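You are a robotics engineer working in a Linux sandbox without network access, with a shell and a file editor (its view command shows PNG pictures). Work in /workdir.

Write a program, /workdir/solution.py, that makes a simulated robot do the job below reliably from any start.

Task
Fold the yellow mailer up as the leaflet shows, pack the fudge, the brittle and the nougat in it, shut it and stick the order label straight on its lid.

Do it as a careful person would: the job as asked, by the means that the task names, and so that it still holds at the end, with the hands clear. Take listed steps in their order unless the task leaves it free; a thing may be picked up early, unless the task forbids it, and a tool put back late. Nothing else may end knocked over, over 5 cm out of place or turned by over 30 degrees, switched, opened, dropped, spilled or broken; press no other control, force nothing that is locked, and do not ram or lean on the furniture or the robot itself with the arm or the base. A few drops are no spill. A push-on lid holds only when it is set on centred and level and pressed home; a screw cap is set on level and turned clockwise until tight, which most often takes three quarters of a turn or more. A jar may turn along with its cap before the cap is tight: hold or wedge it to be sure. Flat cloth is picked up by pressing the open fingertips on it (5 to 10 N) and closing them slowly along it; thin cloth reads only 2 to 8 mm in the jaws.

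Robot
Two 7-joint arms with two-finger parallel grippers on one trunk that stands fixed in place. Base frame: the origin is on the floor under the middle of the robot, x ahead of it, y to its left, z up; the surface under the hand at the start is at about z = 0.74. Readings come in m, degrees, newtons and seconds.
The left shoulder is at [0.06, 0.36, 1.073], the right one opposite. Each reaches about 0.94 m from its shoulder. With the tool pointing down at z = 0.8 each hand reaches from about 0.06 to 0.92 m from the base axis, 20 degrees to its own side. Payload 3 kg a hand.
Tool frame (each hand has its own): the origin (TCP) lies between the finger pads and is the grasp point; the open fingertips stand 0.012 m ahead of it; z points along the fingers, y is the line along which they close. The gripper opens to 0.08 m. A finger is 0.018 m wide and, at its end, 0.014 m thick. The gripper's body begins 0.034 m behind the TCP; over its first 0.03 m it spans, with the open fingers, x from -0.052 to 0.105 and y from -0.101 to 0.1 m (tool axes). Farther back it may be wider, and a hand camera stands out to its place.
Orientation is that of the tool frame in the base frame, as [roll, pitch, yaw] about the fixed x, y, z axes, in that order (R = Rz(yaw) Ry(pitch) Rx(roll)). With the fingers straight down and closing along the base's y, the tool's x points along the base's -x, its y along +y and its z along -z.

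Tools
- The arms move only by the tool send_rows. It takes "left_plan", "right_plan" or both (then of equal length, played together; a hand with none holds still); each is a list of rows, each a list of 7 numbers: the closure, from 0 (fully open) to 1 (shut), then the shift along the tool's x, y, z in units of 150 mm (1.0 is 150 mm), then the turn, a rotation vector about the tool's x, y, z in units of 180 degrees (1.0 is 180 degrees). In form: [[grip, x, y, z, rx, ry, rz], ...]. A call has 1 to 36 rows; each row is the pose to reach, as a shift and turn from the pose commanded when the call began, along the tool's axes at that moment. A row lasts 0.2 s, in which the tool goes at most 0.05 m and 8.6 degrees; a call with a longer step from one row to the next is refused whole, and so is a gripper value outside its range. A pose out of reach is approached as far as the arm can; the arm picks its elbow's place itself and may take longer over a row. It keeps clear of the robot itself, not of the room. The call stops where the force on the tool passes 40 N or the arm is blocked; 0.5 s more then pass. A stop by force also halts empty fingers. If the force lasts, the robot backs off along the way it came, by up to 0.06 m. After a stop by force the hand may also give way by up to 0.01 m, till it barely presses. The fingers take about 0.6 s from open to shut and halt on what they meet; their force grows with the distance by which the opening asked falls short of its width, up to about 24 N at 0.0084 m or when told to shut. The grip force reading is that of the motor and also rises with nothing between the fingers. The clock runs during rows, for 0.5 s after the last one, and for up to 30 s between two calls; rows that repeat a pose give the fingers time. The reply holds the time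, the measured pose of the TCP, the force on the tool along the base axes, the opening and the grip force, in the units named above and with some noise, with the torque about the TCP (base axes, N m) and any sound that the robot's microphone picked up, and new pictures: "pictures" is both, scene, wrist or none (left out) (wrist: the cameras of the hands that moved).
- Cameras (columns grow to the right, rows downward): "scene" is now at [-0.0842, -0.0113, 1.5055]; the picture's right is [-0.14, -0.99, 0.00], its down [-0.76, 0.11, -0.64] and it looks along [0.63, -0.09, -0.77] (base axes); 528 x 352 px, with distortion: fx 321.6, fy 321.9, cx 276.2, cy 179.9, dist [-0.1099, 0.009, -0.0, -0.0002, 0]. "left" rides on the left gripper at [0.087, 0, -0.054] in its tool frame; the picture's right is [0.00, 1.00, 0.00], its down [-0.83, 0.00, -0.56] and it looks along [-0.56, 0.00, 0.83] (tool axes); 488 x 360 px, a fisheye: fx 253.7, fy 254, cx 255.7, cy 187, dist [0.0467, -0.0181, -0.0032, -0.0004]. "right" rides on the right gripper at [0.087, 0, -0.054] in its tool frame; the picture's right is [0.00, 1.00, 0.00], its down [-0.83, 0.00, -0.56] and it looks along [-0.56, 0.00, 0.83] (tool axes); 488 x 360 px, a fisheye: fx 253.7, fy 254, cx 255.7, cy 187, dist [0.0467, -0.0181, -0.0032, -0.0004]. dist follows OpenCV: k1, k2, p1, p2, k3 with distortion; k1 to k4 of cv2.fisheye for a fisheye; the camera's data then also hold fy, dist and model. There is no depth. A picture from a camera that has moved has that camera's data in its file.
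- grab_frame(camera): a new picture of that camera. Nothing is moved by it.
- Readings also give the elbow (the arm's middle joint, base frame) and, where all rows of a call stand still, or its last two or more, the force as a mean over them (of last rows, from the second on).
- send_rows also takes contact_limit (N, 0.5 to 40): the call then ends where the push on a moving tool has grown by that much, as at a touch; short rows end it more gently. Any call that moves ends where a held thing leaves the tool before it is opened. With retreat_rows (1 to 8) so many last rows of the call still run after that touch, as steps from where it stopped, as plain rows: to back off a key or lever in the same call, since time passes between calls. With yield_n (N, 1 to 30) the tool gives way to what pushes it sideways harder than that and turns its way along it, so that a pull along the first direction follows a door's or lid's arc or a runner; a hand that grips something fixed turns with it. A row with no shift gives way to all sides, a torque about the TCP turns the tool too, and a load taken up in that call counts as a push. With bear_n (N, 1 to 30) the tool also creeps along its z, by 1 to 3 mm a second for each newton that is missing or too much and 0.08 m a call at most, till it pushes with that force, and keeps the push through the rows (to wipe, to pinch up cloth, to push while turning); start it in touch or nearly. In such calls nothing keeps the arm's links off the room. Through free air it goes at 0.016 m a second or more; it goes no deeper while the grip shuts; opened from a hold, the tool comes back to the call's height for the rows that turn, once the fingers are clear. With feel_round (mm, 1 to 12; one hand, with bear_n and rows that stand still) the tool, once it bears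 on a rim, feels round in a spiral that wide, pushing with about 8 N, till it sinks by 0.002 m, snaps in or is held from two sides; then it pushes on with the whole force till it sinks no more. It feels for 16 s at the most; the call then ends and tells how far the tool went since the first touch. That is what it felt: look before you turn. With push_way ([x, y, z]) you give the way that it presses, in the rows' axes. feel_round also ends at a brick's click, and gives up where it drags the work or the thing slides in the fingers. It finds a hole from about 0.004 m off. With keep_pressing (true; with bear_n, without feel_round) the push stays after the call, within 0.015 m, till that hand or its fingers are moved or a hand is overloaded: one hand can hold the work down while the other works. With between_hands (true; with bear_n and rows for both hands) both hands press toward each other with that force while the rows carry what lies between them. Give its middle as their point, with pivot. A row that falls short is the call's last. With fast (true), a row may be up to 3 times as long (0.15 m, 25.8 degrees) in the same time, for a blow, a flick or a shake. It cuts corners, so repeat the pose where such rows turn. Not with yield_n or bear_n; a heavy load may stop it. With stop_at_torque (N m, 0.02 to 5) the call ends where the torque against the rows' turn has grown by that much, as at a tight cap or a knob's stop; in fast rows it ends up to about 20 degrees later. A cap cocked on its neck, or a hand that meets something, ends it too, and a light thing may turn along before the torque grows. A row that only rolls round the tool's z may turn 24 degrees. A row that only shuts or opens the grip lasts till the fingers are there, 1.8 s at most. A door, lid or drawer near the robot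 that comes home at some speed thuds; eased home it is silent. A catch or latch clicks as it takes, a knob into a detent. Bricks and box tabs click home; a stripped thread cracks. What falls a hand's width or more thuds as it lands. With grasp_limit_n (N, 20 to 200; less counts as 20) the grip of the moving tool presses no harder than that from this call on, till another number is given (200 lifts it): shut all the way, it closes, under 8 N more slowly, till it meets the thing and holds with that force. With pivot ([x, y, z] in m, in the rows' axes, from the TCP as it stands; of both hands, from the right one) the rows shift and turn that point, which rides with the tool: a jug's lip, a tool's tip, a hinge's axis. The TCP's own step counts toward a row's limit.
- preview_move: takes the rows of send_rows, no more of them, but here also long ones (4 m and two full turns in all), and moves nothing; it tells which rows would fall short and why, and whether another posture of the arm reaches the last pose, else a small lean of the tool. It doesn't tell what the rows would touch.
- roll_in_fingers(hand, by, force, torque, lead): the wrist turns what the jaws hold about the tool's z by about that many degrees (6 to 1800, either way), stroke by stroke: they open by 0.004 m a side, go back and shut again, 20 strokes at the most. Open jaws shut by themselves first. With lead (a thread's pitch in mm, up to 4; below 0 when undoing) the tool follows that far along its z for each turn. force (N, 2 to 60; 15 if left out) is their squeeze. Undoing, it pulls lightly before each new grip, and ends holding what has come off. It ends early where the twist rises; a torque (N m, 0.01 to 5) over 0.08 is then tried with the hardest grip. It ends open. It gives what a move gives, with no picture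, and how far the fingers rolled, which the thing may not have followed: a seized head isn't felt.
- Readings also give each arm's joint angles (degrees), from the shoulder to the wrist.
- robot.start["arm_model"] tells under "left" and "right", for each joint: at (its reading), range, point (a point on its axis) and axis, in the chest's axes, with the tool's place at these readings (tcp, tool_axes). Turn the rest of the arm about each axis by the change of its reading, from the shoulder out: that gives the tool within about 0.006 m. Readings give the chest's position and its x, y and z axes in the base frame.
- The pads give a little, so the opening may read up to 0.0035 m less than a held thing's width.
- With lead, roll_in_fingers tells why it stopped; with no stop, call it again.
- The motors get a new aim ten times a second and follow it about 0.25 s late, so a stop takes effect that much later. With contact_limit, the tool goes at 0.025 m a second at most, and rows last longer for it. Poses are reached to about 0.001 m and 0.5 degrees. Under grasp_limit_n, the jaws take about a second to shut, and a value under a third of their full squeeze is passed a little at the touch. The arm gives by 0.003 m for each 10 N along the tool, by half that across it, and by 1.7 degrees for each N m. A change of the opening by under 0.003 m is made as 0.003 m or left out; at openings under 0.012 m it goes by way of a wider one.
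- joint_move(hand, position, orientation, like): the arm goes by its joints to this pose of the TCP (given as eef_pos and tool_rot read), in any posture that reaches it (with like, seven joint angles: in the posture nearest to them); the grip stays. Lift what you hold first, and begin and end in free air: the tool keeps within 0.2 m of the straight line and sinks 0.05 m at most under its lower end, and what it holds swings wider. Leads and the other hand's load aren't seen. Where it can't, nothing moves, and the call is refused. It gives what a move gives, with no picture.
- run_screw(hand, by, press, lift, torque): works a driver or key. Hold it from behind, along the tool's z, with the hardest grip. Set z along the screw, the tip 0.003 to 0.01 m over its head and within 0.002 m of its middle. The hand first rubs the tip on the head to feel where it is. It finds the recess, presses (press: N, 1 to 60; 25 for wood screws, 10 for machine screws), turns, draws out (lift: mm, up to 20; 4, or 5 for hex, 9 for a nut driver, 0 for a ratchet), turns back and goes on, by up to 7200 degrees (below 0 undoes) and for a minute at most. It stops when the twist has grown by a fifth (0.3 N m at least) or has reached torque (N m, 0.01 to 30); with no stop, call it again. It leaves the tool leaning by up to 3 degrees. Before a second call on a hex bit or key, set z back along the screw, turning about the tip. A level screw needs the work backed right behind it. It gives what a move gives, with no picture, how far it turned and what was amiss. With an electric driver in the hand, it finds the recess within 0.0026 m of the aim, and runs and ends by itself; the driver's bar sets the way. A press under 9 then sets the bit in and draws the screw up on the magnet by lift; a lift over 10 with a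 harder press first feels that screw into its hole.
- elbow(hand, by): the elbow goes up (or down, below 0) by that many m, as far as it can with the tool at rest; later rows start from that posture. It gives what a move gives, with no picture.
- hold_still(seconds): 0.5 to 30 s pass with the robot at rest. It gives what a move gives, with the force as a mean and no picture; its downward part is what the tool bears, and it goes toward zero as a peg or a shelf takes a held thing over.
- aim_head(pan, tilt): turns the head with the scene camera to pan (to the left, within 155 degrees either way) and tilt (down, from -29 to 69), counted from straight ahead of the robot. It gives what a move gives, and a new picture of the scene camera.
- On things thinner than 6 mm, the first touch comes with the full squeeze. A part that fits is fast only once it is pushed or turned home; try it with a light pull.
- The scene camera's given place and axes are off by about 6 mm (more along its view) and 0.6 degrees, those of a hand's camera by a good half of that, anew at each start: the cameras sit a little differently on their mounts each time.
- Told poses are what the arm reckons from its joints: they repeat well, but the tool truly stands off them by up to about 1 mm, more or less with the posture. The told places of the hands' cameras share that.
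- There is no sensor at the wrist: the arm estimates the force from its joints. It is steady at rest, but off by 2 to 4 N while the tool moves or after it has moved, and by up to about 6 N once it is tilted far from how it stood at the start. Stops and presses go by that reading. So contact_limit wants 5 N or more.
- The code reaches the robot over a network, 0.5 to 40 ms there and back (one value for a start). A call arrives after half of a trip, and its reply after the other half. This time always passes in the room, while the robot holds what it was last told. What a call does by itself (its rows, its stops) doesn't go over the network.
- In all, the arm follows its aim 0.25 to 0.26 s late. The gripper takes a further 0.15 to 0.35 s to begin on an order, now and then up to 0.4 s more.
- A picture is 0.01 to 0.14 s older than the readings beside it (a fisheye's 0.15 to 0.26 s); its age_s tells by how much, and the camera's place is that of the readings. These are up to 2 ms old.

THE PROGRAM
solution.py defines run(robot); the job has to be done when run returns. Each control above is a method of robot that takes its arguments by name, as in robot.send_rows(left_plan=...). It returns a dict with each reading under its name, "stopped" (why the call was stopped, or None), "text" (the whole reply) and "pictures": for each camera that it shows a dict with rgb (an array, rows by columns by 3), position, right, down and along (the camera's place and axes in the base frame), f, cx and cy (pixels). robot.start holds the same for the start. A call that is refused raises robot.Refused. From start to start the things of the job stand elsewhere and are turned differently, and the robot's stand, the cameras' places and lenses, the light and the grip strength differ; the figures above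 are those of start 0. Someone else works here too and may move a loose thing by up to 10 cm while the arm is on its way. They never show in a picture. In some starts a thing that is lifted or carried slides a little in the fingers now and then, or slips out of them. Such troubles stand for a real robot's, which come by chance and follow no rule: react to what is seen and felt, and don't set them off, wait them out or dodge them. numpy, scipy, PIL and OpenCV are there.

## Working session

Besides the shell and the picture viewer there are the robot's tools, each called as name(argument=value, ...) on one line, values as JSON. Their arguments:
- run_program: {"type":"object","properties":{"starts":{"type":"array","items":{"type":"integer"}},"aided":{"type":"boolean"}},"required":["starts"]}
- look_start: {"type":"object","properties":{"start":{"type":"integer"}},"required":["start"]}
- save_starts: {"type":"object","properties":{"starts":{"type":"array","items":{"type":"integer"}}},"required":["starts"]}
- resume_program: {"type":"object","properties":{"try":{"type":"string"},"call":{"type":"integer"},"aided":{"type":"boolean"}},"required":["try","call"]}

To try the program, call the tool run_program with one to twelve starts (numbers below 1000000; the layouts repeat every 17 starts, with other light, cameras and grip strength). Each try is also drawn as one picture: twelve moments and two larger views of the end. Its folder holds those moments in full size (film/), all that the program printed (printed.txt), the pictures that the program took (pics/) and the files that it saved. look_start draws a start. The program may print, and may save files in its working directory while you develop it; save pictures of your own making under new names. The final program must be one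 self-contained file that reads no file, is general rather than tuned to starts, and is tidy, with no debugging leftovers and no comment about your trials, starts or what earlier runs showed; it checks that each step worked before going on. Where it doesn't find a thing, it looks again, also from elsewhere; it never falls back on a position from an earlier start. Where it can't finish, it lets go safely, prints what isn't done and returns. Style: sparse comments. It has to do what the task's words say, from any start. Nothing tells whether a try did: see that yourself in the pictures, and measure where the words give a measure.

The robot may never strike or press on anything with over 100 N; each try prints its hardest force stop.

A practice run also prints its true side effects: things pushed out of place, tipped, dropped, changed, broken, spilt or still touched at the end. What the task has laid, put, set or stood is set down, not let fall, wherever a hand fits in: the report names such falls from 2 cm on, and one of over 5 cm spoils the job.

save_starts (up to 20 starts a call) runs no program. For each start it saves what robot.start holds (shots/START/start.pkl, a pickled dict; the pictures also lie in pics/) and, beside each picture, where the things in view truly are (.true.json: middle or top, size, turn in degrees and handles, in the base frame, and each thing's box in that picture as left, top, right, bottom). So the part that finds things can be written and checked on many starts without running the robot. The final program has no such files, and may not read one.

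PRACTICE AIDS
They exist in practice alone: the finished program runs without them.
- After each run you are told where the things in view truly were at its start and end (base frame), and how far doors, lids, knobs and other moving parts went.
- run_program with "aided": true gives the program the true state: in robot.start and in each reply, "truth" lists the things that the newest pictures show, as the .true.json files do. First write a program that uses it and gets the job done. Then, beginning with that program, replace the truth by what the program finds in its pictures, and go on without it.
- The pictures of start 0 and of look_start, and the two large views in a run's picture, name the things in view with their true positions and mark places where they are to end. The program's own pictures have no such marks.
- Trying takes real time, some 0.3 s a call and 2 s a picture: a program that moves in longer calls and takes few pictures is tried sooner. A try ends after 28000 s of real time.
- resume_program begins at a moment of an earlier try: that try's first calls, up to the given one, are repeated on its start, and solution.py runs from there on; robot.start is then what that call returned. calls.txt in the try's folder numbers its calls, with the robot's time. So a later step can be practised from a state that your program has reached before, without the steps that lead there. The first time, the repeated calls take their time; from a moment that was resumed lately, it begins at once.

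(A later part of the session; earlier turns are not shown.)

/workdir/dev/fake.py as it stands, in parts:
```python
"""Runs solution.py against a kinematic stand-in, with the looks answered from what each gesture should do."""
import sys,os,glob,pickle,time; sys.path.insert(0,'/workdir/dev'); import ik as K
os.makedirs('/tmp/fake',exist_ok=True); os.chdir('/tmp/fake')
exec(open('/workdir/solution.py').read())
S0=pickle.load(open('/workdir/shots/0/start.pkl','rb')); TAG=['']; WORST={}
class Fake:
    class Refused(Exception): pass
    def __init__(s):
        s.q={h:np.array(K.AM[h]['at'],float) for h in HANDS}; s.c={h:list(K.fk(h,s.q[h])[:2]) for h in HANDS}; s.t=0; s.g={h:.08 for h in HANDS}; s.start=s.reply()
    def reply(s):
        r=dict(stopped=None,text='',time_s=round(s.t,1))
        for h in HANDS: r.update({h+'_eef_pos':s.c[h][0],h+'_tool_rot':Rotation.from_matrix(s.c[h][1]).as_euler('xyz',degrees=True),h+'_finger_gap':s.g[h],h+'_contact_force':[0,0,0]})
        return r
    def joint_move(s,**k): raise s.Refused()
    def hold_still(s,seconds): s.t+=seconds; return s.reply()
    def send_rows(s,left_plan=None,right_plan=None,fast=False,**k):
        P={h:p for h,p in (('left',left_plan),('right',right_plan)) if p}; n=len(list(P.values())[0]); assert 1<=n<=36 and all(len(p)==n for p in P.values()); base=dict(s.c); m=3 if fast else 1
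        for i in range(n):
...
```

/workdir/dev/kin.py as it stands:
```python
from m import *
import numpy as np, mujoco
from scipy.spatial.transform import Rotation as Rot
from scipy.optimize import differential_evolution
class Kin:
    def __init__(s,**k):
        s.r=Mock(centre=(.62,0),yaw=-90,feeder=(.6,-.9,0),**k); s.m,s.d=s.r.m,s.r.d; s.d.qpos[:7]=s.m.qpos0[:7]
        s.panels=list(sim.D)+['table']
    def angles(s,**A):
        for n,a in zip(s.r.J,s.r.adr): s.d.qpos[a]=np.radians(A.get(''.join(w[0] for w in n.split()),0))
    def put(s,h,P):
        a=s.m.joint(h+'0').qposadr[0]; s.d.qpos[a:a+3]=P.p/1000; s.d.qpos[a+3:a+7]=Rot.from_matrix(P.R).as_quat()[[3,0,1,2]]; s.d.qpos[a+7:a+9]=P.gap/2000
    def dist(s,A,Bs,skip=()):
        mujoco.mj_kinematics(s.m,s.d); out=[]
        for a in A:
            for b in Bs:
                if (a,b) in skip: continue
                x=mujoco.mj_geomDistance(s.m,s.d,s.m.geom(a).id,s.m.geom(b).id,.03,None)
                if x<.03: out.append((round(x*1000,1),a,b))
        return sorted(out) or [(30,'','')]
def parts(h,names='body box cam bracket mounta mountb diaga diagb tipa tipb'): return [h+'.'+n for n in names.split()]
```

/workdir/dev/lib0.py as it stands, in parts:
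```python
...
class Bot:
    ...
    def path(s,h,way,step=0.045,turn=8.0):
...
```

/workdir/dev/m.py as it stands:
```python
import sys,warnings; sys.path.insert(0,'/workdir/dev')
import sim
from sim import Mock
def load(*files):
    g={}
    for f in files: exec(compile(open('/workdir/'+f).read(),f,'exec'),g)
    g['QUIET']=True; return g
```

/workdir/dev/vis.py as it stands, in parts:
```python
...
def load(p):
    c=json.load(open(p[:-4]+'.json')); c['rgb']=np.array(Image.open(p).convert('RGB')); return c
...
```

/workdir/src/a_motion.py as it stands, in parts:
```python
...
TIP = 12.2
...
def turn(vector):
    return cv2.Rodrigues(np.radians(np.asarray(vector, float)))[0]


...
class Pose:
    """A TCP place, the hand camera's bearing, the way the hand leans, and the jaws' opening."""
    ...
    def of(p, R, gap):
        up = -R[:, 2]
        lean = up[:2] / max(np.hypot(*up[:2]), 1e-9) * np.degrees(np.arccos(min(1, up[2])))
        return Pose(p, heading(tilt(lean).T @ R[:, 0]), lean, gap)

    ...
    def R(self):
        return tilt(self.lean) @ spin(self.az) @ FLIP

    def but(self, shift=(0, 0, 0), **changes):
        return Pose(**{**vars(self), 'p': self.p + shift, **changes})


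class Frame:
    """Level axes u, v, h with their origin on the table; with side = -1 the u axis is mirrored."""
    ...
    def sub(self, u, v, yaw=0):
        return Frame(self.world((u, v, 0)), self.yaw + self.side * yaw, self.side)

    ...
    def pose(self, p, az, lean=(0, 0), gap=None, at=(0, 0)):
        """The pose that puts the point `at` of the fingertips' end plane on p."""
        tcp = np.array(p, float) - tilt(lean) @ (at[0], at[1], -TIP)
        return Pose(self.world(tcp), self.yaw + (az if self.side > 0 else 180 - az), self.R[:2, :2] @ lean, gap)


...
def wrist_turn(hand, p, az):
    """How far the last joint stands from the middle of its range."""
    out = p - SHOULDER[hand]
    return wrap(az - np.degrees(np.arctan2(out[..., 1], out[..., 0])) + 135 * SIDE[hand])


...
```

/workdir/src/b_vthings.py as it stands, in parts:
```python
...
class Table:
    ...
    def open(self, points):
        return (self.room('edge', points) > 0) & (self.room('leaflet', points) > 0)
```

```bash
cd /workdir; for d in 040 041 047 048; do echo $d; grep -B4 -A1 "click" runs/${d}_start9/log.txt | sed -E 's/<[^>]*>//; s/ l\[.*\]//; s/ (lfe|lbe|llw|rlw|tf|l)=[-0-9]+//g' | cut -c1-200 | head -14; done; ls dev; python - <<'E'
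import pickle
d=pickle.load(open('runs/059_start9/look019.pkl','rb'))
for k,t in d['known'].items():
    if 'right' in k and ('wall' in k or 'ear' in k) or k=='yellow mailer': print({a:b for a,b in t.items() if a!='box'})
E
```

```text
040
h16 199.7 rfe=90 row=90 riw=108 rwt=72 fw=91 low=0.8 lwt=1.3 liw=1.1 [622,0,741 y-90.0 t0]  L[-76.5,-59.2,42.8] F[-3.9,2.1,11.5] g2.9/28 R[94.3,-24.2,29.9] F[-0.2,-0.5,4.1] g24.4/0  
['stops so far: 1, the hardest at 40 N']
h14 200.4 rfe=90 riw=102 row=90 rwt=77 fw=91 low=0.8 lwt=1.3 liw=1.1 [622,0,741 y-90.0 t0]  L[-76.5,-59.3,42.8] F[-3.3,2.1,11.1] g2.9/28 R[93.7,-23.7,29.1] F[-0.7,-3.0,6.4] g24.4/0  
['stops so far: 1, the hardest at 40 N']
h12 201.1 rfe=90 riw=99 row=90 rwt=80 fw=91 low=0.8 lwt=1.3 liw=1.1 [622,0,741 y-90.0 t0]  L[-76.5,-59.3,42.8] F[-3.2,2.3,11.4] g2.9/28 R[93.6,-23.7,28.8] F[-0.6,-4.5,9.0] g24.4/0  heard: click, click
['heard: click, click', 'stops so far: 1, the hardest at 40 N']
h10 201.8 rfe=90 riw=99 row=90 rwt=80 fw=91 low=0.8 lwt=1.3 liw=1.1 [622,0,741 y-90.0 t0]  L[-76.5,-59.3,42.8] F[-3.6,2.9,10.2] g2.9/28 R[93.2,-23.7,28.7] F[0.5,-7.0,14.3] g24.4/0  
041
h18 186.1 rfe=90 riw=112 row=90 rwt=67 fw=90 low=0.8 lwt=1.3 liw=1.1 [621,-1,741 y-90.0 t0]  L[-76.8,-59.5,43.2] F[-3.0,2.5,6.4] g2.9/28 R[94.5,-23.1,35.3] F[2.9,-3.4,15.0] g9.2/23  
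h15 187.1 rfe=90 riw=112 row=90 rwt=68 fw=90 low=0.8 lwt=1.3 liw=1.1 [621,-1,741 y-90.0 t0]  L[-76.7,-59.5,43.2] F[-2.8,3.0,5.5] g2.9/28 R[94.4,-23.0,35.2] F[4.0,-5.4,19.6] g9.2/23  
h12 188.0 rfe=90 riw=108 row=90 rwt=72 fw=90 low=0.8 lwt=1.3 liw=1.1 [621,-1,741 y-90.0 t0]  L[-76.7,-59.6,43.2] F[-2.2,2.9,5.5] g2.9/29 R[94.7,-23.2,34.8] F[5.0,-7.9,24.7] g9.2/23  
opened 190.7 rfe=90 riw=106 row=90 rwt=74 fw=90 low=0.8 lwt=1.3 liw=1.1 [621,-1,742 y-90.0 t0]  L[-76.0,-59.6,43.3] F[-1.9,1.4,6.9] g2.9/28 R[95.2,-23.6,34.7] F[-0.5,1.9,0.1] g20.4/0  
h10 191.4 rfe=90 riw=94 row=90 rwt=87 fw=90 low=0.8 lwt=1.3 liw=1.1 [621,-1,741 y-90.0 t0]  L[-76.0,-59.6,43.2] F[-1.4,2.6,5.6] g2.9/28 R[93.0,-22.6,28.1] F[1.9,-2.7,12.5] g20.4/0  heard: click, click
h8 192.1 rfe=90 riw=91 row=90 rwt=89 fw=90 low=0.8 lwt=1.3 liw=1.1 [621,-1,741 y-90.0 t0]  L[-75.9,-59.6,43.2] F[-0.8,2.9,5.2] g2.9/28 R[92.8,-22.6,27.8] F[3.1,-4.3,18.2] g20.4/0  
047
near! 209.0 rfe=90 riw=110 row=90.4 rwt=69 rbe=90 fw=90.3 [620,4,741 y-89.0 t0]  bw~92 L[-122.6,56.3,141.3] F[-1.0,2.8,1.0] g0.0/21 R[94.5,-25.6,34.4] F[-0.9,0.3,3.3] g12.0/9 stopped in row 5 (right h
palm 211.8 rfe=90 row=90 riw=109.8 rwt=70 rbe=90 fw=90.3 [619,3,741 y-88.0 t0]  bw~91 L[-122.6,59.2,141.4] F[-1.1,2.8,0.4] g0.0/21 R[95.3,-25.7,31.9] F[3.9,-2.7,17.5] g14.9/0  
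shut! 213.3 rfe=90 row=90 riw=106.3 rwt=75 rbe=90 fw=89.2 bw=91 [621,2,741 y-89.0 t0]  L[-124.7,55.2,141.4] F[-1.3,3.0,0.6] g0.0/21 R[95.0,-25.9,31.7] F[3.8,-1.2,15.8] g9.5/28  
pressed 214.2 rfe=90 row=90 riw=105.4 rwt=75 rbe=90 fw=89.2 bw=91 [621,2,742 y-89.0 t0]  L[-124.7,55.0,141.5] F[-1.3,3.4,0.0] g0.0/21 R[95.0,-25.9,31.7] F[4.7,-3.7,23.6] g9.5/28  
opened 215.7 rfe=90 riw=96 row=90.5 rwt=83 rbe=90 fw=89.2 bw=91 [621,2,741 y-89.0 t0]  L[-124.7,55.2,141.3] F[-1.3,3.1,0.6] g0.0/20 R[94.4,-25.7,30.7] F[-0.2,-0.7,13.1] g20.4/0  heard: click, click 
home! 216.6 rfe=90 riw=92 row=90.5 rwt=89 rbe=90 fw=89.2 bw=91 [621,2,742 y-89.0 t0]  L[-124.7,55.1,141.3] F[-1.1,3.2,0.5] g0.0/21 R[94.0,-25.8,30.1] F[-0.1,-2.6,19.1] g20.4/0  
--
near! 278.9 liw=104 low=90 lwt=70 rfe=90 riw=90 row=90 rwt=89 fw=90 [620,1,741 y-88.0 t0]  L[-92.3,-24.4,35.9] F[0.1,0.4,5.3] g15.1/10 R[74.3,-59.5,43.2] F[-0.1,0.5,5.1] g2.7/28  
palm 282.5 low=90 liw=107 rfe=90 lwt=70 riw=90 row=90 rwt=89 fw=90 [620,0,741 y-88.0 t0]  L[-94.8,-24.4,31.7] F[-2.0,-4.3,17.8] g14.5/0 R[73.6,-59.7,43.2] F[-1.7,-0.4,-1.6] g2.7/28  
shut! 284.0 low=90 liw=109 rfe=90 lwt=71 riw=90 row=90 rwt=89 fw=90 [620,-1,741 y-89.0 t0]  L[-95.2,-25.5,31.4] F[1.0,-3.3,15.8] g9.5/28 R[74.3,-58.3,43.0] F[1.0,1.1,-0.9] g2.7/28  
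pressed 284.9 low=90 liw=108 rfe=90 lwt=72 riw=90 row=90 rwt=89 fw=90 [620,-1,742 y-89.0 t0]  L[-95.2,-25.5,31.3] F[-0.3,-5.8,22.2] g9.5/28 R[74.2,-58.3,43.0] F[1.2,1.5,-1.1] g2.7/28  
opened 286.4 low=90 liw=92 rfe=90 lwt=88 riw=90 row=90 rwt=89 fw=90 [620,0,742 y-89.0 t0]  L[-95.0,-25.3,29.6] F[3.0,-1.0,12.5] g20.4/0 R[74.6,-58.6,43.2] F[-1.0,1.2,0.7] g2.7/28  heard: click, click 
home! 287.3 liw=90 low=90 rfe=90 lwt=90 riw=90 row=90 rwt=89 fw=90 [620,0,742 y-89.0 t0]  L[-94.6,-25.3,29.3] F[1.5,-1.7,19.9] g20.4/0 R[74.6,-58.6,43.1] F[-1.9,1.4,0.3] g2.7/28  
048
near! 296.1 liw=108 low=90 lwt=70 rfe=90 riw=90 rwt=89 row=90 fw=90 [620,1,742 y-88.0 t0]  L[-94.6,-24.3,36.3] F[-0.4,0.5,0.7] g12.8/4 R[74.0,-59.6,44.1] F[0.8,0.4,-0.4] g2.9/28 stopped in row 7 (left
palm 298.5 liw=107 low=90 rfe=90 lwt=70 riw=90 rwt=89 row=90 fw=90 [620,1,742 y-88.0 t0]  L[-94.1,-24.1,31.3] F[-3.7,-3.7,17.2] g12.4/2 R[74.3,-59.7,44.1] F[2.2,0.5,-0.8] g2.9/28  
shut! 300.0 low=90 liw=108 rfe=90 lwt=72 riw=90 rwt=89 row=90 fw=90 [620,1,741 y-88.0 t0]  L[-94.8,-23.8,31.4] F[-4.9,-3.6,19.9] g9.7/28 R[74.3,-59.8,44.0] F[1.8,-0.1,0.0] g2.9/28  
pressed 300.9 low=90 liw=108 rfe=90 lwt=73 riw=90 rwt=89 row=90 fw=90 [620,1,741 y-88.0 t0]  L[-94.8,-23.8,31.3] F[-7.6,-4.2,24.5] g9.5/28 R[74.3,-59.8,44.0] F[2.5,0.3,-0.6] g2.9/28  
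opened 302.4 liw=91 low=90 rfe=90 lwt=89 riw=90 rwt=89 row=90 fw=90 [620,1,742 y-88.0 t0]  L[-94.3,-23.7,29.4] F[0.4,0.5,12.8] g20.4/0 R[74.1,-59.7,44.2] F[1.4,0.7,-0.6] g2.9/28  heard: click, click 
home! 303.3 liw=91 low=90 rfe=90 lwt=89 riw=90 rwt=89 row=90 fw=90 [620,1,742 y-88.0 t0]  L[-93.8,-23.7,29.2] F[-0.3,-1.0,19.1] g20.4/0 R[74.0,-59.7,44.2] F[0.8,1.3,-0.9] g2.9/28  
a_old.py
check.py
dbg.py
e1.py
e10.py
e11.py
e12.py
e13.py
e14.py
e15.py
e16.py
e2.py
e3.py
e4.py
e5.py
e6.py
e7.py
e8.py
e9.py
ed.py
exp.py
f.sh
f1.py
f2.py
f3.py
f4.py
fake.py
g.sh
g1.py
h1.py
ik.py
kin.py
l1.py
l2.py
lib0.py
m.py
o.py
o1.py
p1.py
p2.py
r.py
sheet.py
sim.py
t0.py
t1.py
t2.py
t3.py
t4.py
t5.py
t6.py
top.py
v1.py
v2.py
v3.py
v4.py
vis.py
x1.py
x2.py
x3.py
x4.py
x5.py
x6.py
x7.py
x8.py
x9.py
{'name': 'yellow mailer', 'centre': [0.523, 0.102, 0.741], 'size': [0.196, 0.118, 0.003], 'yaw': -91.0, 'tilt': 0, 'foot_top_z': [0.74, 0.743]}
{'name': 'yellow mailer right back ear', 'centre': [0.552, 0.007, 0.769], 'handles': [[0.532, 0.007, 0.765]], 'moves': 'turns', 'axis': [0.02, 0.0, -1.0], 'pivot': [0.579, 0.006, 0.772], 'now': 89.5, 'shut_open': [90.0, 0.0]}
{'name': 'yellow mailer right outer wall', 'centre': [0.52, 0.004, 0.771], 'moves': 'turns', 'axis': [-1.0, 0.02, 0.0], 'pivot': [0.52, 0.004, 0.741], 'now': 89.5, 'shut_open': [90.0, 0.0]}
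{'name': 'yellow mailer right wall top', 'centre': [0.52, 0.007, 0.802], 'moves': 'turns', 'axis': [-1.0, 0.02, 0.0], 'pivot': [0.52, 0.004, 0.8], 'now': 67.2, 'shut_open': [90.0, 0.0]}
{'name': 'yellow mailer right inner wall', 'centre': [0.521, 0.031, 0.783], 'handles': [[0.521, 0.047, 0.769]], 'moves': 'turns', 'axis': [-1.0, 0.02, 0.0], 'pivot': [0.52, 0.01, 0.803], 'now': 66.0, 'shut_open': [90.0, 0.0]}
{'name': 'yellow mailer right front ear', 'centre': [0.487, 0.008, 0.77], 'handles': [[0.508, 0.007, 0.766]], 'moves': 'turns', 'axis': [-0.01, 0.0, 1.0], 'pivot': [0.461, 0.009, 0.772], 'now': 89.5, 'shut_open': [90.0, 0.0]}
```

```bash
cd /workdir; P=1 W=260 ./lg 14 | sed -n '/#### shut/,/label#58/p' | sed -E 's/ rwt=93//; s/ riw=86//' | cut -c1-220; W=600 ./lg 14 'STOP  off'; ls runs/059_start14/pics | tail -32 | tr '\n' ' '
```

```text
#### shut the mailer done, call 598, t=911.5,
look#48 call 603 t=915.3 share=0.99 [-0.7,-0.9,0.2]
label#49 share=0.71 [-1.0,-0.7,-0.1] [405,36,28]
label#50 share=0.73 [-0.8,-0.6,-0.0] [405,36,28]
look#51 call 618 t=929.4 share=1.00 [-0.5,-1.0,0.2]
label#52 share=0.87 [-1.2,-0.1,0.0] [404,36,28]
look#53 call 630 t=943.4 share=1.00 [-0.9,-0.9,0.0]
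== <lambda>() 943.4 <534,19 y-89 t0>  R[451,-21,169] F[0.7,-0.7,2.1] g32.3 l[30,-44,-46,153,-34,65,8] r[87,-49,-111,128,10,62,14]
at label 946.2 <534,19 y-89 t0>  R[432,14,85] F[1.0,-1.0,-0.2] g32.3
pinched 948.0 <534,19 y-89 t0>  R[433,12,93] F[0.6,-1.0,2.4] g0.4
peeled 953.1 <534,19 y-89 t0>  R[421,34,175] F[-0.1,0.1,-1.1] g0.4
look#54 call 639 t=954.1 share=0.99 [-1.0,-1.3,0.2]
look#55 call 645 t=962.6 share=0.99 [-1.4,0.3,-0.1] rwt=98/93 lwt=96/90
== <lambda>() 962.6 <534,19 y-89 t0>  R[37,-6.5,174] F[0.6,1.0,1.7] g0.4 l[29,-44,-46,153,-34,65,8] r[68,17,-37,135,127,44,-8]
over 963.9 <534,19 y-89 t0>  R[37,-5.4,135] F[1.2,-0.0,1.5] g0.4
laid 969.0 <534,19 y-89 t0>  R[37,-27,91] F[0.4,0.9,2.8] g0.4
open 973.5 <534,19 y-89 t0>  R[37,-19,97] F[-0.3,0.3,0.7] g20.5
drawn 977.0 <534,19 y-89 t0>  R[37,-55,97] F[0.8,0.6,1.9] g20.5
look#56 call 658 t=984.8 share=0.99 [-0.6,-0.4,-0.1] l=86/91 tf=82/88
label#57 share=0.24 [30,14,-64] [31,10,14]
label#58 share=0.16 [26,21,-65] [28,15,27]
/workdir/runs/059_start14
STOP  off 41 484.2 lbe=74 riw=86 rwt=93 lfe=-29 <479,46 y-86 t0>  L[-3.5,-3.3,-0.8] R[-1.3,-0.8,6.1] l[-31,48,65,143,66,-31,-84] r[83,31,-36,135,62,26,-100] left hand: row 25 (row 25: the other arm; 0.006 m and 5.0)
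STOP  off 27 847.4 tf=62 l=-12 <539,19 y-87 t0>  L[-1.9,-3.7,6.2] l[58,28,-22,141,21,2,21] r[164,-73,-91,73,-64,100,-34] right hand: row 4 (row 4: joint 1 at its end (1 is at the shoulder); 0.017 m and 1.0)
695_left.json 695_left.png 696_right.json 696_right.png 700_right.json 700_right.png 703_right.json 703_right.png 707_scene.json 707_scene.png 708_left.json 708_left.png 709_right.json 709_right.png 711_scene.json 711_scene.png 716_right.json 716_right.png 718_right.json 718_right.png 723_scene.json 723_scene.png 724_left.json 724_left.png 725_right.json 725_right.png 727_scene.json 727_scene.png 732_right.json 732_right.png 734_right.json 734_right.png 
```

```bash
cd /workdir; W=330 ./lg 14 '^==|^####' | sed -E 's/ [a-z]+=[-0-9]+//g; s/ [LR]\[[^]]*\]//g' | sed -n '/back wall done/,$p' | cut -c1-150
```

```text
#### fold the back wall done, call 173,.3,
== pinch_front('left', -1, 0) 304.2 <569,-30 y-15 t0>  l[45,31,5,115,-15,28,46] r[1,-32,-20,155,-13,56,-9]
== pinch_front('left', -1) 327.1 <480,47 y-87 t0>  l[-26,10,58,161,-9,10,-47] r[37,-11,-14,142,-4,49,-65]
== back_ear(1,) 334.7 <481,46 y-87 t0>  l[-4,23,28,150,-27,7,-38] r[27,20,-4,131,69,32,-145]
== front_ear(1,) 357.1 <481,47 y-87 t0>  l[-4,23,28,150,-27,7,-38] r[48,6,-3,153,1,20,-47]
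== first_side(1, 6) 375.3 <481,47 y-87 t0>  l[-4,23,28,150,-27,7,-38] r[39,12,-19,145,54,28,-121]
== pinch_front('right', 1) 454.1 <478,47 y-85 t0>  l[-44,-26,54,145,27,54,-99] r[96,17,-44,147,49,22,-87]
== lean_lid(-1, 9, 27) 461.0 <478,47 y-85 t0>  l[-50,-23,80,136,26,44,-72] r[83,31,-36,135,62,26,-101]
== back_ear(-1,) 478.6 <478,47 y-85 t0>  l[-40,22,52,143,48,19,-138] r[83,31,-36,135,62,26,-101]
== unwound 497.3 <478,46 y-85 t0>  l[40,-23,-28,142,-12,59,-69] r[102,6,-61,142,23,32,-72]
== unwound 501.1 <478,46 y-85 t0>  l[40,-23,-28,142,-12,59,-69] r[61,-19,-36,138,-13,58,-57]
== pinch_front('right', 1) 507.4 <478,46 y-85 t0>  l[40,-18,-29,146,-12,50,-70] r[72,12,-23,148,35,18,-78]
== back_ear(-1,) 514.1 <479,46 y-86 t0>  l[44,17,-32,139,77,40,-154] r[61,25,-15,137,44,18,-88]
== front_ear(-1,) 537.8 <479,45 y-86 t0>  l[14,-1,25,165,3,17,-50] r[61,25,-15,137,44,18,-88]
== second_side(-1,) 557.8 <479,45 y-86 t0>  l[6,5,2,153,50,26,-125] r[61,25,-15,137,44,18,-88]
== pinch_front('left', -1, 0) 615.2 <479,45 y-86 t0>  l[56,5,-12,159,35,12,-77] r[25,-41,-43,154,-30,62,5]
#### fold the side walls done, call 420,.8,
#### pack the sweets done, call 483,.9,
== pinch_side(1,) 714.0 <539,17 y-87 t0>  l[112,-83,-74,128,-75,98,-28] r[71,18,-34,143,9,11,28]
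== turn_wing(-1, -3, 2) 721.4 <539,20 y-87 t0>  l[105,-83,-92,128,-62,53,-41] r[58,29,-20,137,16,5,22]
== squeeze_wing(-1,) 745.4 <539,19 y-87 t0>  l[104,-92,-102,127,-40,38,-70] r[58,29,-20,137,16,5,22]
== pinch_side(-1,) 770.4 <540,19 y-87 t0>  l[77,17,-41,147,12,10,28] r[102,-21,-82,131,-26,55,-54]
== turn_wing(1, -4, 0) 778.0 <539,19 y-87 t0>  l[58,28,-22,141,21,2,21] r[118,-56,-101,122,-27,40,-65]
== squeeze_wing(1,) 803.2 <540,19 y-87 t0>  l[58,28,-22,141,21,2,21] r[113,-93,-101,120,-39,41,-71]
== bend_flap(1, -3, -1) 826.1 <539,19 y-87 t0>  l[58,28,-22,141,21,2,21] r[160,-42,-116,93,-36,74,-41]
== unwound 859.0 <539,19 y-87 t0>  l[39,-9,-25,131,-5,57,-74] r[164,-72,-91,73,-64,100,-34]
== unwound 864.1 <539,19 y-87 t0>  l[39,-9,-25,131,-5,58,-74] r[70,-10,-51,128,-9,59,-66]
== pinch_side(-1,) 870.9 <539,19 y-87 t0>  l[42,12,-13,146,-24,12,55] r[70,-5,-52,132,-5,51,-69]
== shut_lid(1, -12) 879.1 <539,19 y-87 t0>  l[42,25,-14,141,-24,4,56] r[56,43,-38,74,29,83,-76]
#### shut the mailer done, call 598,.5,
== <lambda>() 943.4 <534,19 y-89 t0>  l[30,-44,-46,153,-34,65,8] r[87,-49,-111,128,10,62,14]
== <lambda>() 962.6 <534,19 y-89 t0>  l[29,-44,-46,153,-34,65,8] r[68,17,-37,135,127,44,-8]
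== unwound 1035.7 <534,19 y-89 t0>  l[39,-10,-25,132,-5,58,-73] r[82,-68,-86,104,-67,88,-179]
== unwound 1039.9 <534,19 y-89 t0>  l[39,-10,-26,132,-5,58,-73] r[68,-12,-49,130,-10,59,-65]
```

```bash
cd /workdir; cat dev/sheet.py | head -20; ls runs/059_start14/pics/*.png | sed 's/.*\///' | awk -F_ '$1>655 && $1<704' | tr '\n' ' '
```

```text
import sys,glob
from PIL import Image
d=sorted(glob.glob('/workdir/runs/*_start'+sys.argv[1]))[-1]; F=sorted(glob.glob(d+'/pics/*'+sys.argv[2]+'.png')); cols=int(sys.argv[3]) if len(sys.argv)>3 else 3
if len(sys.argv)>4: F=eval('F['+sys.argv[4]+']')
I=[Image.open(f).convert('RGB') for f in F]; w,h=max(i.size[0] for i in I),max(i.size[1] for i in I)
o=Image.new('RGB',(w*cols,h*-(-len(I)//cols)))
for k,i in enumerate(I): o.paste(i,(k%cols*w,k//cols*h))
o.save('/workdir/v/a.png'); print([f.split('/')[-1][:-4] for f in F])
656_right.png 658_scene.png 662_right.png 667_scene.png 668_right.png 675_scene.png 676_left.png 677_right.png 682_scene.png 683_right.png 694_scene.png 695_left.png 696_right.png 700_right.png 703_right.png 
```

```bash
cd /workdir; cat > dev/sh.py <<'E'
import sys,glob
from PIL import Image
d=sorted(glob.glob('/workdir/runs/'+sys.argv[1]))[-1]; cols=int(sys.argv[2]); F=[glob.glob(d+'/pics/'+n+'*.png')[0] for n in sys.argv[3:]]
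I=[Image.open(f).convert('RGB') for f in F]; w,h=max(i.size[0] for i in I),max(i.size[1] for i in I)
o=Image.new('RGB',(w*cols,h*-(-len(I)//cols)))
for k,i in enumerate(I): o.paste(i,(k%cols*w,k//cols*h))
o.save('/workdir/v/a.png')
E
python dev/sh.py 059_start14 3 662 668 677 682 683 694 696 700 703
```

```text
(no output)
```

View /workdir/v/a.png

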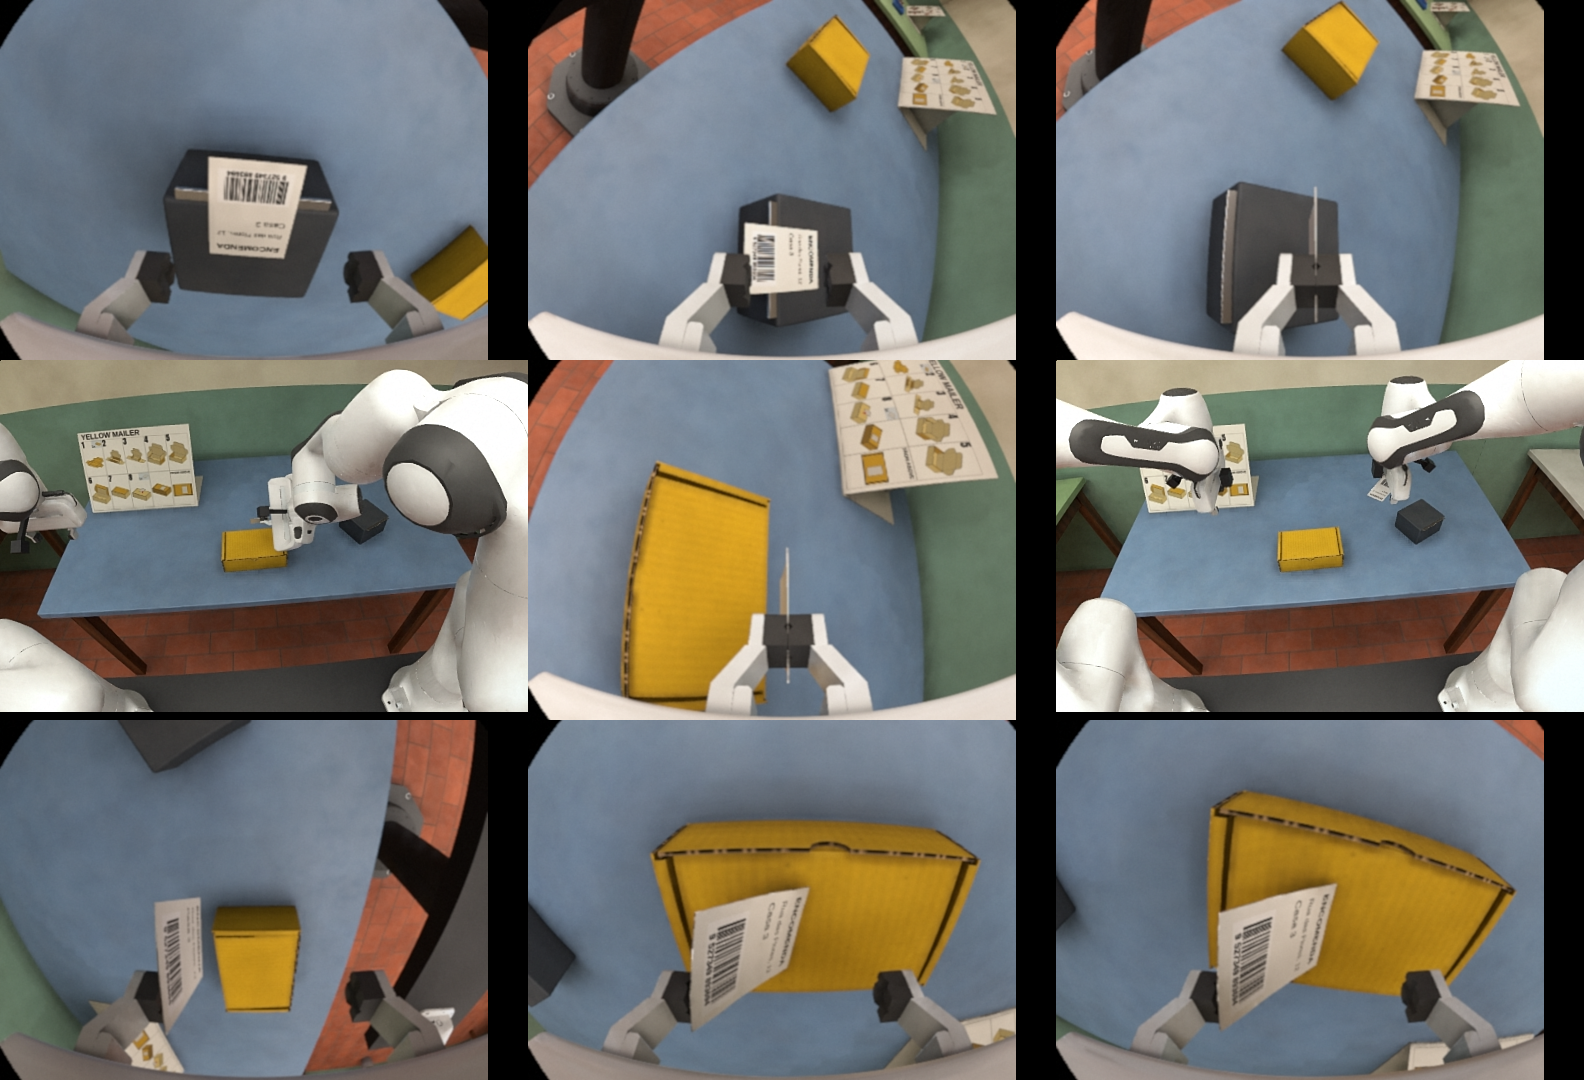

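```bash
cd /workdir; grep -ln "peel\|label" dev/*.py | tr '\n' ' '; echo; cat dev/l2.py | cut -c1-220; ls -d runs/05[0-6]*; for d in runs/05[2-5]*; do echo $d; tail -12 $d/log.txt | cut -c1-200; done | head -60
```

```text
dev/a_old.py dev/dbg.py dev/fake.py dev/p1.py dev/v2.py dev/v4.py dev/x5.py dev/x6.py dev/x7.py dev/x8.py 
import sys; sys.path.insert(0,'/workdir/dev')
import kin, numpy as np
def rep(*a): pass
exec(open('/workdir/src/a_motion.py').read())
K=kin.Kin(); K.angles(fw=90,bw=90,l=90,tf=90,lfe=90,rfe=90,lbe=90,rbe=90,llw=90,rlw=90,low=90,row=90,lwt=90,rwt=90,liw=90,riw=90)
F=Frame((600,-900,740),0).sub(0,-43); L=Frame((620,0,740),-90).sub(24,0)
def grip(F,v,h,gap,lean,sw,u):
    q=F.pose((u,v,h),180,(0,-lean),gap,at=(0,-gap/2)); return Pose.of(q.p,q.R@turn((0,sw,0)),gap)
body=kin.parts('right','body box cam bracket mounta mountb diaga diagb'); tips=kin.parts('right','tipa tipb')
for lean,sw,u in [(54,0,0)]+[(l,s,u) for l in (38,46) for s in (45,55,65) for u in (0,14)]:
    o=[]
    for Fr,way in ((F,((-37,66,30),(-28,82,0))),(L,((-24,76,0),(-24,76,20)))):
        for P in (body,tips):
            d=[]
            for w in way:
                K.put('right',grip(Fr,*w,lean,sw,u)); d.append(K.dist(P,K.panels+['feeder'])[0])
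            o.append('%5.1f %s-%s'%(min(d)[0],min(d)[1][6:],min(d)[2]))
    print(lean,sw,u,' | '.join(o))
runs/050_start9
runs/051_start9
runs/052_start0
runs/052_start11
runs/052_start13
runs/052_start2
runs/052_start4
runs/052_start7
runs/053_start1
runs/053_start10
runs/053_start12
runs/053_start13
runs/053_start14
runs/053_start15
runs/053_start16
runs/053_start3
runs/053_start5
runs/053_start6
runs/053_start8
runs/054_start1
runs/055_start6
runs/056_start14
runs/052_start0
clear 4.5 18 None [ 1.4 -0.5 -0.2] [0.2 0.1 0.2]
near 9.2 33 None [-0.1  0.6  0.6] [0.5 0.  0.6]
side 13.6 49 None [ 0.1 -0.2 -0.2] [ 0.3  0.3 -0.2]
far 18.1 67 None [-0.1 -0.3  0.5] [ 0.  -0.1 -0.3]
fudge 26.0 89 None [-0.4  0.  -0.1] [0.2 0.  0.4]
brittle 28.2 98 None [-0.3  0.3 -0.4] [ 0.  -0.1  0.2]
nougat 34.2 118 None [ 0.   0.1 -0.1] [0.3 0.1 0. ]
runs/052_start11
clear 3.4 14 None [ 0.3 -0.7  0.1] [ 0.4 -0.1 -0.6]
near 7.9 29 None [0.7 0.6 0.3] [-0.4 -0.2 -0.5]
side 12.3 45 None [-0.  -0.7  0.8] [ 0.2 -0.3  0.2]
far 16.7 64 None [-0.7 -0.9  0.2] [-0.3 -0.1 -0.6]
fudge 25.1 87 None [-0.9 -0.8  0.4] [ 0.3 -0.4  0.4]
brittle 30.1 104 None [-0.5 -0.4  0.1] [ 0.2 -0.5  0.1]
nougat 37.6 126 None [-0.3 -0.7  0. ] [ 0.6 -0.7  0.7]
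runs/052_start13
clear 4.1 18 None [ 0.3  0.1 -0.5] [ 0.9 -0.1 -0.3]
near 8.1 32 None [-0.2 -0.2  0. ] [ 0.1 -0.2  0.2]
side 12.4 46 None [-0.1 -0.  -0.1] [-0.1 -0.1  0. ]
far 16.8 63 None [0.3 0.6 0.2] [-0.3  0.2 -0.6]
fudge 24.9 88 None [-0.2  0.1 -0.5] [ 0.1  0.5 -0.8]
brittle 29.5 104 None [0.4 0.4 0.4] [0.  0.5 0.1]
nougat 32.6 117 None [0. 0. 0.] [0. 0. 0.]
runs/052_start2
clear 4.1 18 None [ 0.7 -0.4  0.4] [-0.3 -0.3 -0.3]
near 8.9 33 None [0.3 0.7 0.4] [-0.4 -0.3 -0.5]
side 13.2 47 None [ 0.4  0.3 -0.2] [-0.6 -0.3  0. ]
far 17.7 63 None [ 0.2 -0.4 -0.5] [ 0.1  0.2 -0.2]
fudge 25.3 88 None [-0.3  0.   0.1] [-0.3  0.2  0. ]
brittle 27.7 97 None [-0.2  0.3 -0.2] [-0.6 -0.2 -0.2]
nougat 35.0 123 None [0.1 0.4 0. ] [ 0.2 -0.2  0.5]
runs/052_start4
clear 3.7 18 None [-0.1 -0.2  0.2] [-0.2  0.1 -0.1]
near 7.4 31 None [-0.1 -0.3  0.4] [-0.3  0.2 -0.3]
side 11.0 44 None [-0.2  0.2  0.1] [ 0.   0.  -0.2]
far 15.3 60 None [ 0.1 -0.4  0. ] [ 0.3  0.  -0.2]
fudge 22.9 84 None [-0.1 -0.1 -0.1] [-0.  -0.1 -0.1]
brittle 27.2 98 None [-0.1 -0.1  0. ] [-0.2  0.5 -0. ]
nougat 32.5 119 None [-0.5 -0.1 -0.1] [-0.   0.1 -0.4]
runs/052_start7
clear 3.2 16 None [-0.6  0.  -0.2] [-0.3  0.2  0.6]
near 7.2 29 None [-0.1 -0.2  0.6] [-0.4 -0.3 -0.2]
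side 10.8 42 None [0.3 0.1 0.2] [-0.4 -0.   0.2]
far 15.2 57 None [-0.1 -0.   0.5] [ 0.4 -0.1  0.2]
fudge 23.7 85 None [ 0.1  0.  -0.4] [ 0.1 -0.5  0.1]
brittle 28.3 101 None [ 0.2 -0.2 -0.2] [-0.5 -0.4  0.6]
nougat 33.2 119 None [-0.1  0.   0. ] [ 0.  -0.1  0. ]
runs/053_start1
runs/053_start10
runs/053_start12
runs/053_start13
runs/053_start14
runs/053_start15
runs/053_start16
runs/053_start3
runs/053_start5
runs/053_start6
runs/053_start8
runs/054_start1tail: cannot open 'runs/053_start1/log.txt' for reading: No such file or directory
tail: cannot open 'runs/053_start10/log.txt' for reading: No such file or directory
tail: cannot open 'runs/053_start12/log.txt' for reading: No such file or directory
tail: cannot open 'runs/053_start13/log.txt' for reading: No such file or directory
tail: cannot open 'runs/053_start14/log.txt' for reading: No such file or directory
tail: cannot open 'runs/053_start15/log.txt' for reading: No such file or directory
tail: cannot open 'runs/053_start16/log.txt' for reading: No such file or directory
tail: cannot open 'runs/053_start3/log.txt' for reading: No such file or directory
tail: cannot open 'runs/053_start5/log.txt' for reading: No such file or directory
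tail: cannot open 'runs/053_start6/log.txt' for reading: No such file or directory
tail: cannot open 'runs/053_start8/log.txt' for reading: No such file or directory
```

```bash
cd /workdir; cat dev/kin.py | cut -c1-200 | head -70; grep -n "^def \|^class " dev/ik.py
```

```text
from m import *
import numpy as np, mujoco
from scipy.spatial.transform import Rotation as Rot
from scipy.optimize import differential_evolution
class Kin:
    def __init__(s,**k):
        s.r=Mock(centre=(.62,0),yaw=-90,feeder=(.6,-.9,0),**k); s.m,s.d=s.r.m,s.r.d; s.d.qpos[:7]=s.m.qpos0[:7]
        s.panels=list(sim.D)+['table']
    def angles(s,**A):
        for n,a in zip(s.r.J,s.r.adr): s.d.qpos[a]=np.radians(A.get(''.join(w[0] for w in n.split()),0))
    def put(s,h,P):
        a=s.m.joint(h+'0').qposadr[0]; s.d.qpos[a:a+3]=P.p/1000; s.d.qpos[a+3:a+7]=Rot.from_matrix(P.R).as_quat()[[3,0,1,2]]; s.d.qpos[a+7:a+9]=P.gap/2000
    def dist(s,A,Bs,skip=()):
        mujoco.mj_kinematics(s.m,s.d); out=[]
        for a in A:
            for b in Bs:
                if (a,b) in skip: continue
                x=mujoco.mj_geomDistance(s.m,s.d,s.m.geom(a).id,s.m.geom(b).id,.03,None)
                if x<.03: out.append((round(x*1000,1),a,b))
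        return sorted(out) or [(30,'','')]
def parts(h,names='body box cam bracket mounta mountb diaga diagb tipa tipb'): return [h+'.'+n for n in names.split()]
5:def fk(h,q):
11:def ik(h,q,p,R,n=6):
20:def margin(h,q):
```

```bash
cd /workdir/dev; grep -n "geom\|'box'\|cam" sim.py | grep -i "body\|cam\|tip\|wrist" | cut -c1-260 | head; cat > l3.py <<'E'
import sys; sys.path.insert(0,'/workdir/dev')
import kin, numpy as np, mujoco
def rep(*a): pass
exec(open('/workdir/src/a_motion.py').read())
K=kin.Kin(); K.angles(fw=90,bw=90,l=90,tf=90,lfe=90,rfe=90,lbe=90,rbe=90,llw=90,rlw=90,low=90,row=90,lwt=90,rwt=90,liw=90,riw=90)
L=Frame((620,0,740),-90).sub(24,0)
def grip(F,v,h,gap,lean=38,sw=52,u=14):
    q=F.pose((u,v,h),180,(0,-lean),gap,at=(0,-gap/2)); return Pose.of(q.p,q.R@turn((0,sw,0)),gap)
def dist(A,Bs):
    mujoco.mj_kinematics(K.m,K.d); return min((round(1000*mujoco.mj_geomDistance(K.m,K.d,K.m.geom(a).id,K.m.geom(b).id,.1,None)),a,b) for a in A for b in Bs)
big='body box cam bracket mounta mountb diaga diagb'
out=[]
for az in range(-180,180,15):
  for lu in range(-60,1,10):
    for lv in range(-10,61,10):
      if np.hypot(lu,lv)>62: continue
      P=L.pose((-10,24,62.5),az,(lu,lv),0); low=min((P.R@np.array([x,y,TIP])+P.p)[2] for x in(-8.75,8.75) for y in(-13.3,13.3)); P=P.but((0,0,802.5-low))
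      if abs(wrist_turn('left',P.p-200*P.R[:,2],P.az))>140: continue
      K.put('left',P); K.put('right',grip(L,-19.5,82,20))
      b=dist(kin.parts('left',big),K.panels)
      if b[0]<12: continue
      d=dist(kin.parts('left',big),kin.parts('right',big)); out.append((d,b[0],az,lu,lv))
for o in sorted(out)[::-1][:25]: print(o)
E
python l3.py
```

```text
54:        <geom name="{h}.tip{n}" type="box" size="{V([8.75,7.25,9.25])}" pos="{V([0,s*7.25,2.75])}" {g} rgba=".15 .15 .15 1" mass=".02"/>
56:        <geom name="{h}.mount{n}" type="box" size="{V([11,7.5,10])}" pos="{V([0,s*18.5,-31.5])}" {g} mass=".01"/></body>'''
60:    <geom name="{h}.body" type="mesh" mesh="body" {g}/><geom name="{h}.box" type="box" size="{V([16,18,27])}" pos="{V([-36,0,-72])}" {g} rgba=".2 .2 .2 1"/>
61:    <geom name="{h}.cam" type="box" size="{V([19,21,20])}" pos="{V([86,0,-55])}" {g} rgba=".2 .2 .2 1"/><geom name="{h}.bracket" type="box" size="{V([25,10,10])}" pos="{V([50,0,-80])}" {g} rgba=".2 .2 .2 1"/>{x}</body>'''
68:        return f'<body name="{n}" {at}>{j}<geom name="{n}" {shape} density="170" rgba=".9 .7 .1 1" contype="1" conaffinity="15"/>'+''.join(body(k) for k in D if D[k][0]==n)+'</body>'
70:    arms=''.join(f'<body name="{h}c{i}" mocap="true"><geom name="{h}.arm{i}" type="capsule" size="{c[2]/1000} {np.linalg.norm(c[0]-c[1])/2}" contype="0" conaffinity="1" rgba=".85 .85 .9 1" group="{1 if i>2 else 2}"/></body>' for h in('left','right') for i,c
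71:    sw=''.join(f'<body name="{n}" pos="{p[0]} {p[1]} .7486" euler="0 0 {p[2]}"><freejoint/><geom name="{n}" type="box" size="{V([L/2,20,8.5])}" mass=".04" rgba="{c} 1" contype="1" conaffinity="15"/></body>' for (n,L,c),p in zip((('fudge',74,'.6 .1 .1'),('br
78:    <worldbody><geom name="table" type="box" size=".38 .7 .02" pos="{edge+.38} 0 .72" rgba=".3 .45 .65 1" contype="8" conaffinity="7"/>
124:        for a in('body','box','cam','arm2','arm3','arm4','arm5','arm6'):
125:            for b in('body','box','cam','arm2','arm3','arm4','arm5','arm6'):
((13, 'left.box', 'right.body'), 14, 150, -10, 20)
((13, 'left.body', 'right.cam'), 13, -180, -10, 30)
((12, 'left.box', 'right.body'), 14, 135, -10, 20)
((6, 'left.body', 'right.cam'), 14, -165, -10, 20)
((0, 'left.body', 'right.cam'), 12, 120, -30, 20)
((0, 'left.body', 'right.cam'), 12, -60, -30, 20)
((0, 'left.body', 'right.bracket'), 13, -165, -20, 20)
((-4, 'left.box', 'right.body'), 14, 165, 0, 20)
((-7, 'left.body', 'right.body'), 14, 105, -10, 20)
((-10, 'left.body', 'right.body'), 13, -150, -10, 30)
((-11, 'left.box', 'right.body'), 15, 165, 0, 0)
((-15, 'left.body', 'right.cam'), 14, -165, 0, -10)
((-24, 'left.cam', 'right.body'), 13, -60, 0, 30)
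((-24, 'left.body', 'right.body'), 13, -120, -10, 30)
((-27, 'left.body', 'right.body'), 14, 90, -10, 20)
((-28, 'left.body', 'right.body'), 14, -150, 0, -10)
((-30, 'left.body', 'right.body'), 14, 90, -20, 0)
((-32, 'left.body', 'right.body'), 14, 75, -10, 20)
((-32, 'left.body', 'right.body'), 14, -105, -10, 20)
((-33, 'left.body', 'right.body'), 14, -120, -10, 10)
((-36, 'left.cam', 'right.body'), 14, -30, -10, 20)
((-36, 'left.cam', 'right.body'), 14, -30, -20, -10)
((-37, 'left.body', 'right.body'), 14, 75, -10, 0)
((-37, 'left.body', 'right.body'), 14, -105, -10, 0)
((-38, 'left.body', 'right.body'), 14, 60, 0, 20)
```

```bash
cd /workdir/dev; cat ik.py; python - <<'E'
s=open('l3.py').read()
s=s[:s.index('out=[]')]+'''
sys.path.insert(0,'/workdir/dev'); import ik
for lean,(v,h) in ((38,(-19.5,82)),(48,(-23,78)),(55,(-25,76)),(62,(-26,75)),(68,(-27,74))):
  out=[]; R=grip(L,v,h,14,lean); K.put('right',R); K.put('left',L.pose((0,0,500),0,gap=0))
  print(lean,'right-box',dist(kin.parts('right',big),K.panels),dist(kin.parts('right','tipa tipb'),K.panels))
  for az in range(-180,180,15):
   for lu in range(-40,11,10):
    for lv in range(-10,51,10):
      P=L.pose((-8,26,62.5),az,(lu,lv),0); low=min((P.R@np.array([x,y,TIP])+P.p)[2] for x in(-8.75,8.75) for y in(-13.3,13.3)); P=P.but((0,0,802.5-low))
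      if abs(wrist_turn('left',P.p-200*P.R[:,2],P.az))>140: continue
      K.put('left',P)
      b=dist(kin.parts('left',big),K.panels)
      if b[0]<12: continue
      d=dist(kin.parts('left',big),kin.parts('right',big)); out.append((d,b[0],az,lu,lv))
  for o in sorted(out)[::-1][:4]: print('   ',o)
'''
open('l3.py','w').write(s)
E
python l3.py
```

```text
import numpy as np, pickle, cv2
AM=pickle.load(open('/workdir/shots/0/start.pkl','rb'))['arm_model']
AX={h:np.array(AM[h]['axis'])/np.linalg.norm(AM[h]['axis'],axis=1,keepdims=True) for h in ('left','right')}
LIM={h:np.array(AM[h]['range'],float) for h in AX}; PT={h:np.array(AM[h]['point']) for h in AX}
def fk(h,q):
    a=AM[h]; R=np.eye(3); t=np.array([0,0,1.073]); P=[]; A=[]
    for i in range(7):
        p=PT[h][i]; ax=AX[h][i]; P.append(R@p+t); A.append(R@ax)
        r=cv2.Rodrigues(ax*np.radians(q[i]-a['at'][i]))[0]; t=t+R@(p-r@p); R=R@r
    return R@np.array(a['tcp'])+t,R@np.array(a['tool_axes']).T,np.array(P),np.array(A)
def ik(h,q,p,R,n=6):
    lim=LIM[h]
    for _ in range(n):
        p0,R0,P,A=fk(h,q); e=np.r_[p-p0,0.3*cv2.Rodrigues(R@R0.T)[0].ravel()]
        J=np.vstack([np.cross(A,p0-P).T,0.3*A.T]); Ji=J.T@np.linalg.inv(J@J.T+1e-5*np.eye(6))
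        z=np.zeros(7); z[2]=-0.03*np.radians(q[2]); z+=0.2*np.radians(np.maximum(0,lim[:,0]+15-q)-np.maximum(0,q-lim[:,1]+15))
        q=np.clip(q+np.clip(np.degrees(Ji@e+z-Ji@(J@z)),-12,12),lim[:,0],lim[:,1])
    p0,R0,P,A=fk(h,q)
    return q,1000*np.linalg.norm(np.r_[p-p0,0.3*cv2.Rodrigues(R@R0.T)[0].ravel()])
def margin(h,q):
    m=np.minimum(q-LIM[h][:,0],LIM[h][:,1]-q); return m.min(),m.argmin()+1
38 right-box (0, 'right.body', 'right lid wing') (9, 'right.tipb', 'lid')
    ((26, 'left.box', 'right.body'), 13, 135, -20, 20)
    ((10, 'left.box', 'right.body'), 14, 135, -10, 20)
    ((6, 'left.body', 'right.body'), 14, 120, -20, 10)
    ((2, 'left.box', 'right.mounta'), 14, 165, -10, 0)
48 right-box (0, 'right.body', 'lid') (0, 'right.tipb', 'lid')
    ((34, 'left.box', 'right.body'), 13, 135, -20, 20)
    ((16, 'left.body', 'right.body'), 13, -90, 0, 30)
    ((4, 'left.body', 'right.cam'), 13, -165, -20, 0)
    ((0, 'left.box', 'right.diaga'), 14, 135, -10, -10)
55 right-box (0, 'right.body', 'table') (0, 'right.tipb', 'lid')
    ((31, 'left.box', 'right.body'), 14, 135, -10, 20)
    ((19, 'left.cam', 'right.body'), 13, -90, 0, 30)
    ((19, 'left.box', 'right.body'), 13, 135, 10, 30)
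    ((13, 'left.box', 'right.body'), 14, 165, -10, 0)
62 right-box (-2, 'right.body', 'front wall') (-1, 'right.tipb', 'lid')
    ((48, 'left.box', 'right.body'), 13, 135, -20, 20)
    ((40, 'left.box', 'right.body'), 14, 135, -10, 20)
    ((30, 'left.box', 'right.body'), 13, 135, 10, 30)
    ((25, 'left.body', 'right.body'), 14, 90, -10, 20)
68 right-box (-5, 'right.mountb', 'lid') (-3, 'right.tipb', 'lid')
    ((53, 'left.box', 'right.diaga'), 13, 135, -20, 20)
    ((47, 'left.box', 'right.body'), 14, 135, -10, 20)
    ((43, 'left.box', 'right.diaga'), 14, 120, -20, 10)
    ((37, 'left.body', 'right.body'), 14, 90, -10, 20)
```

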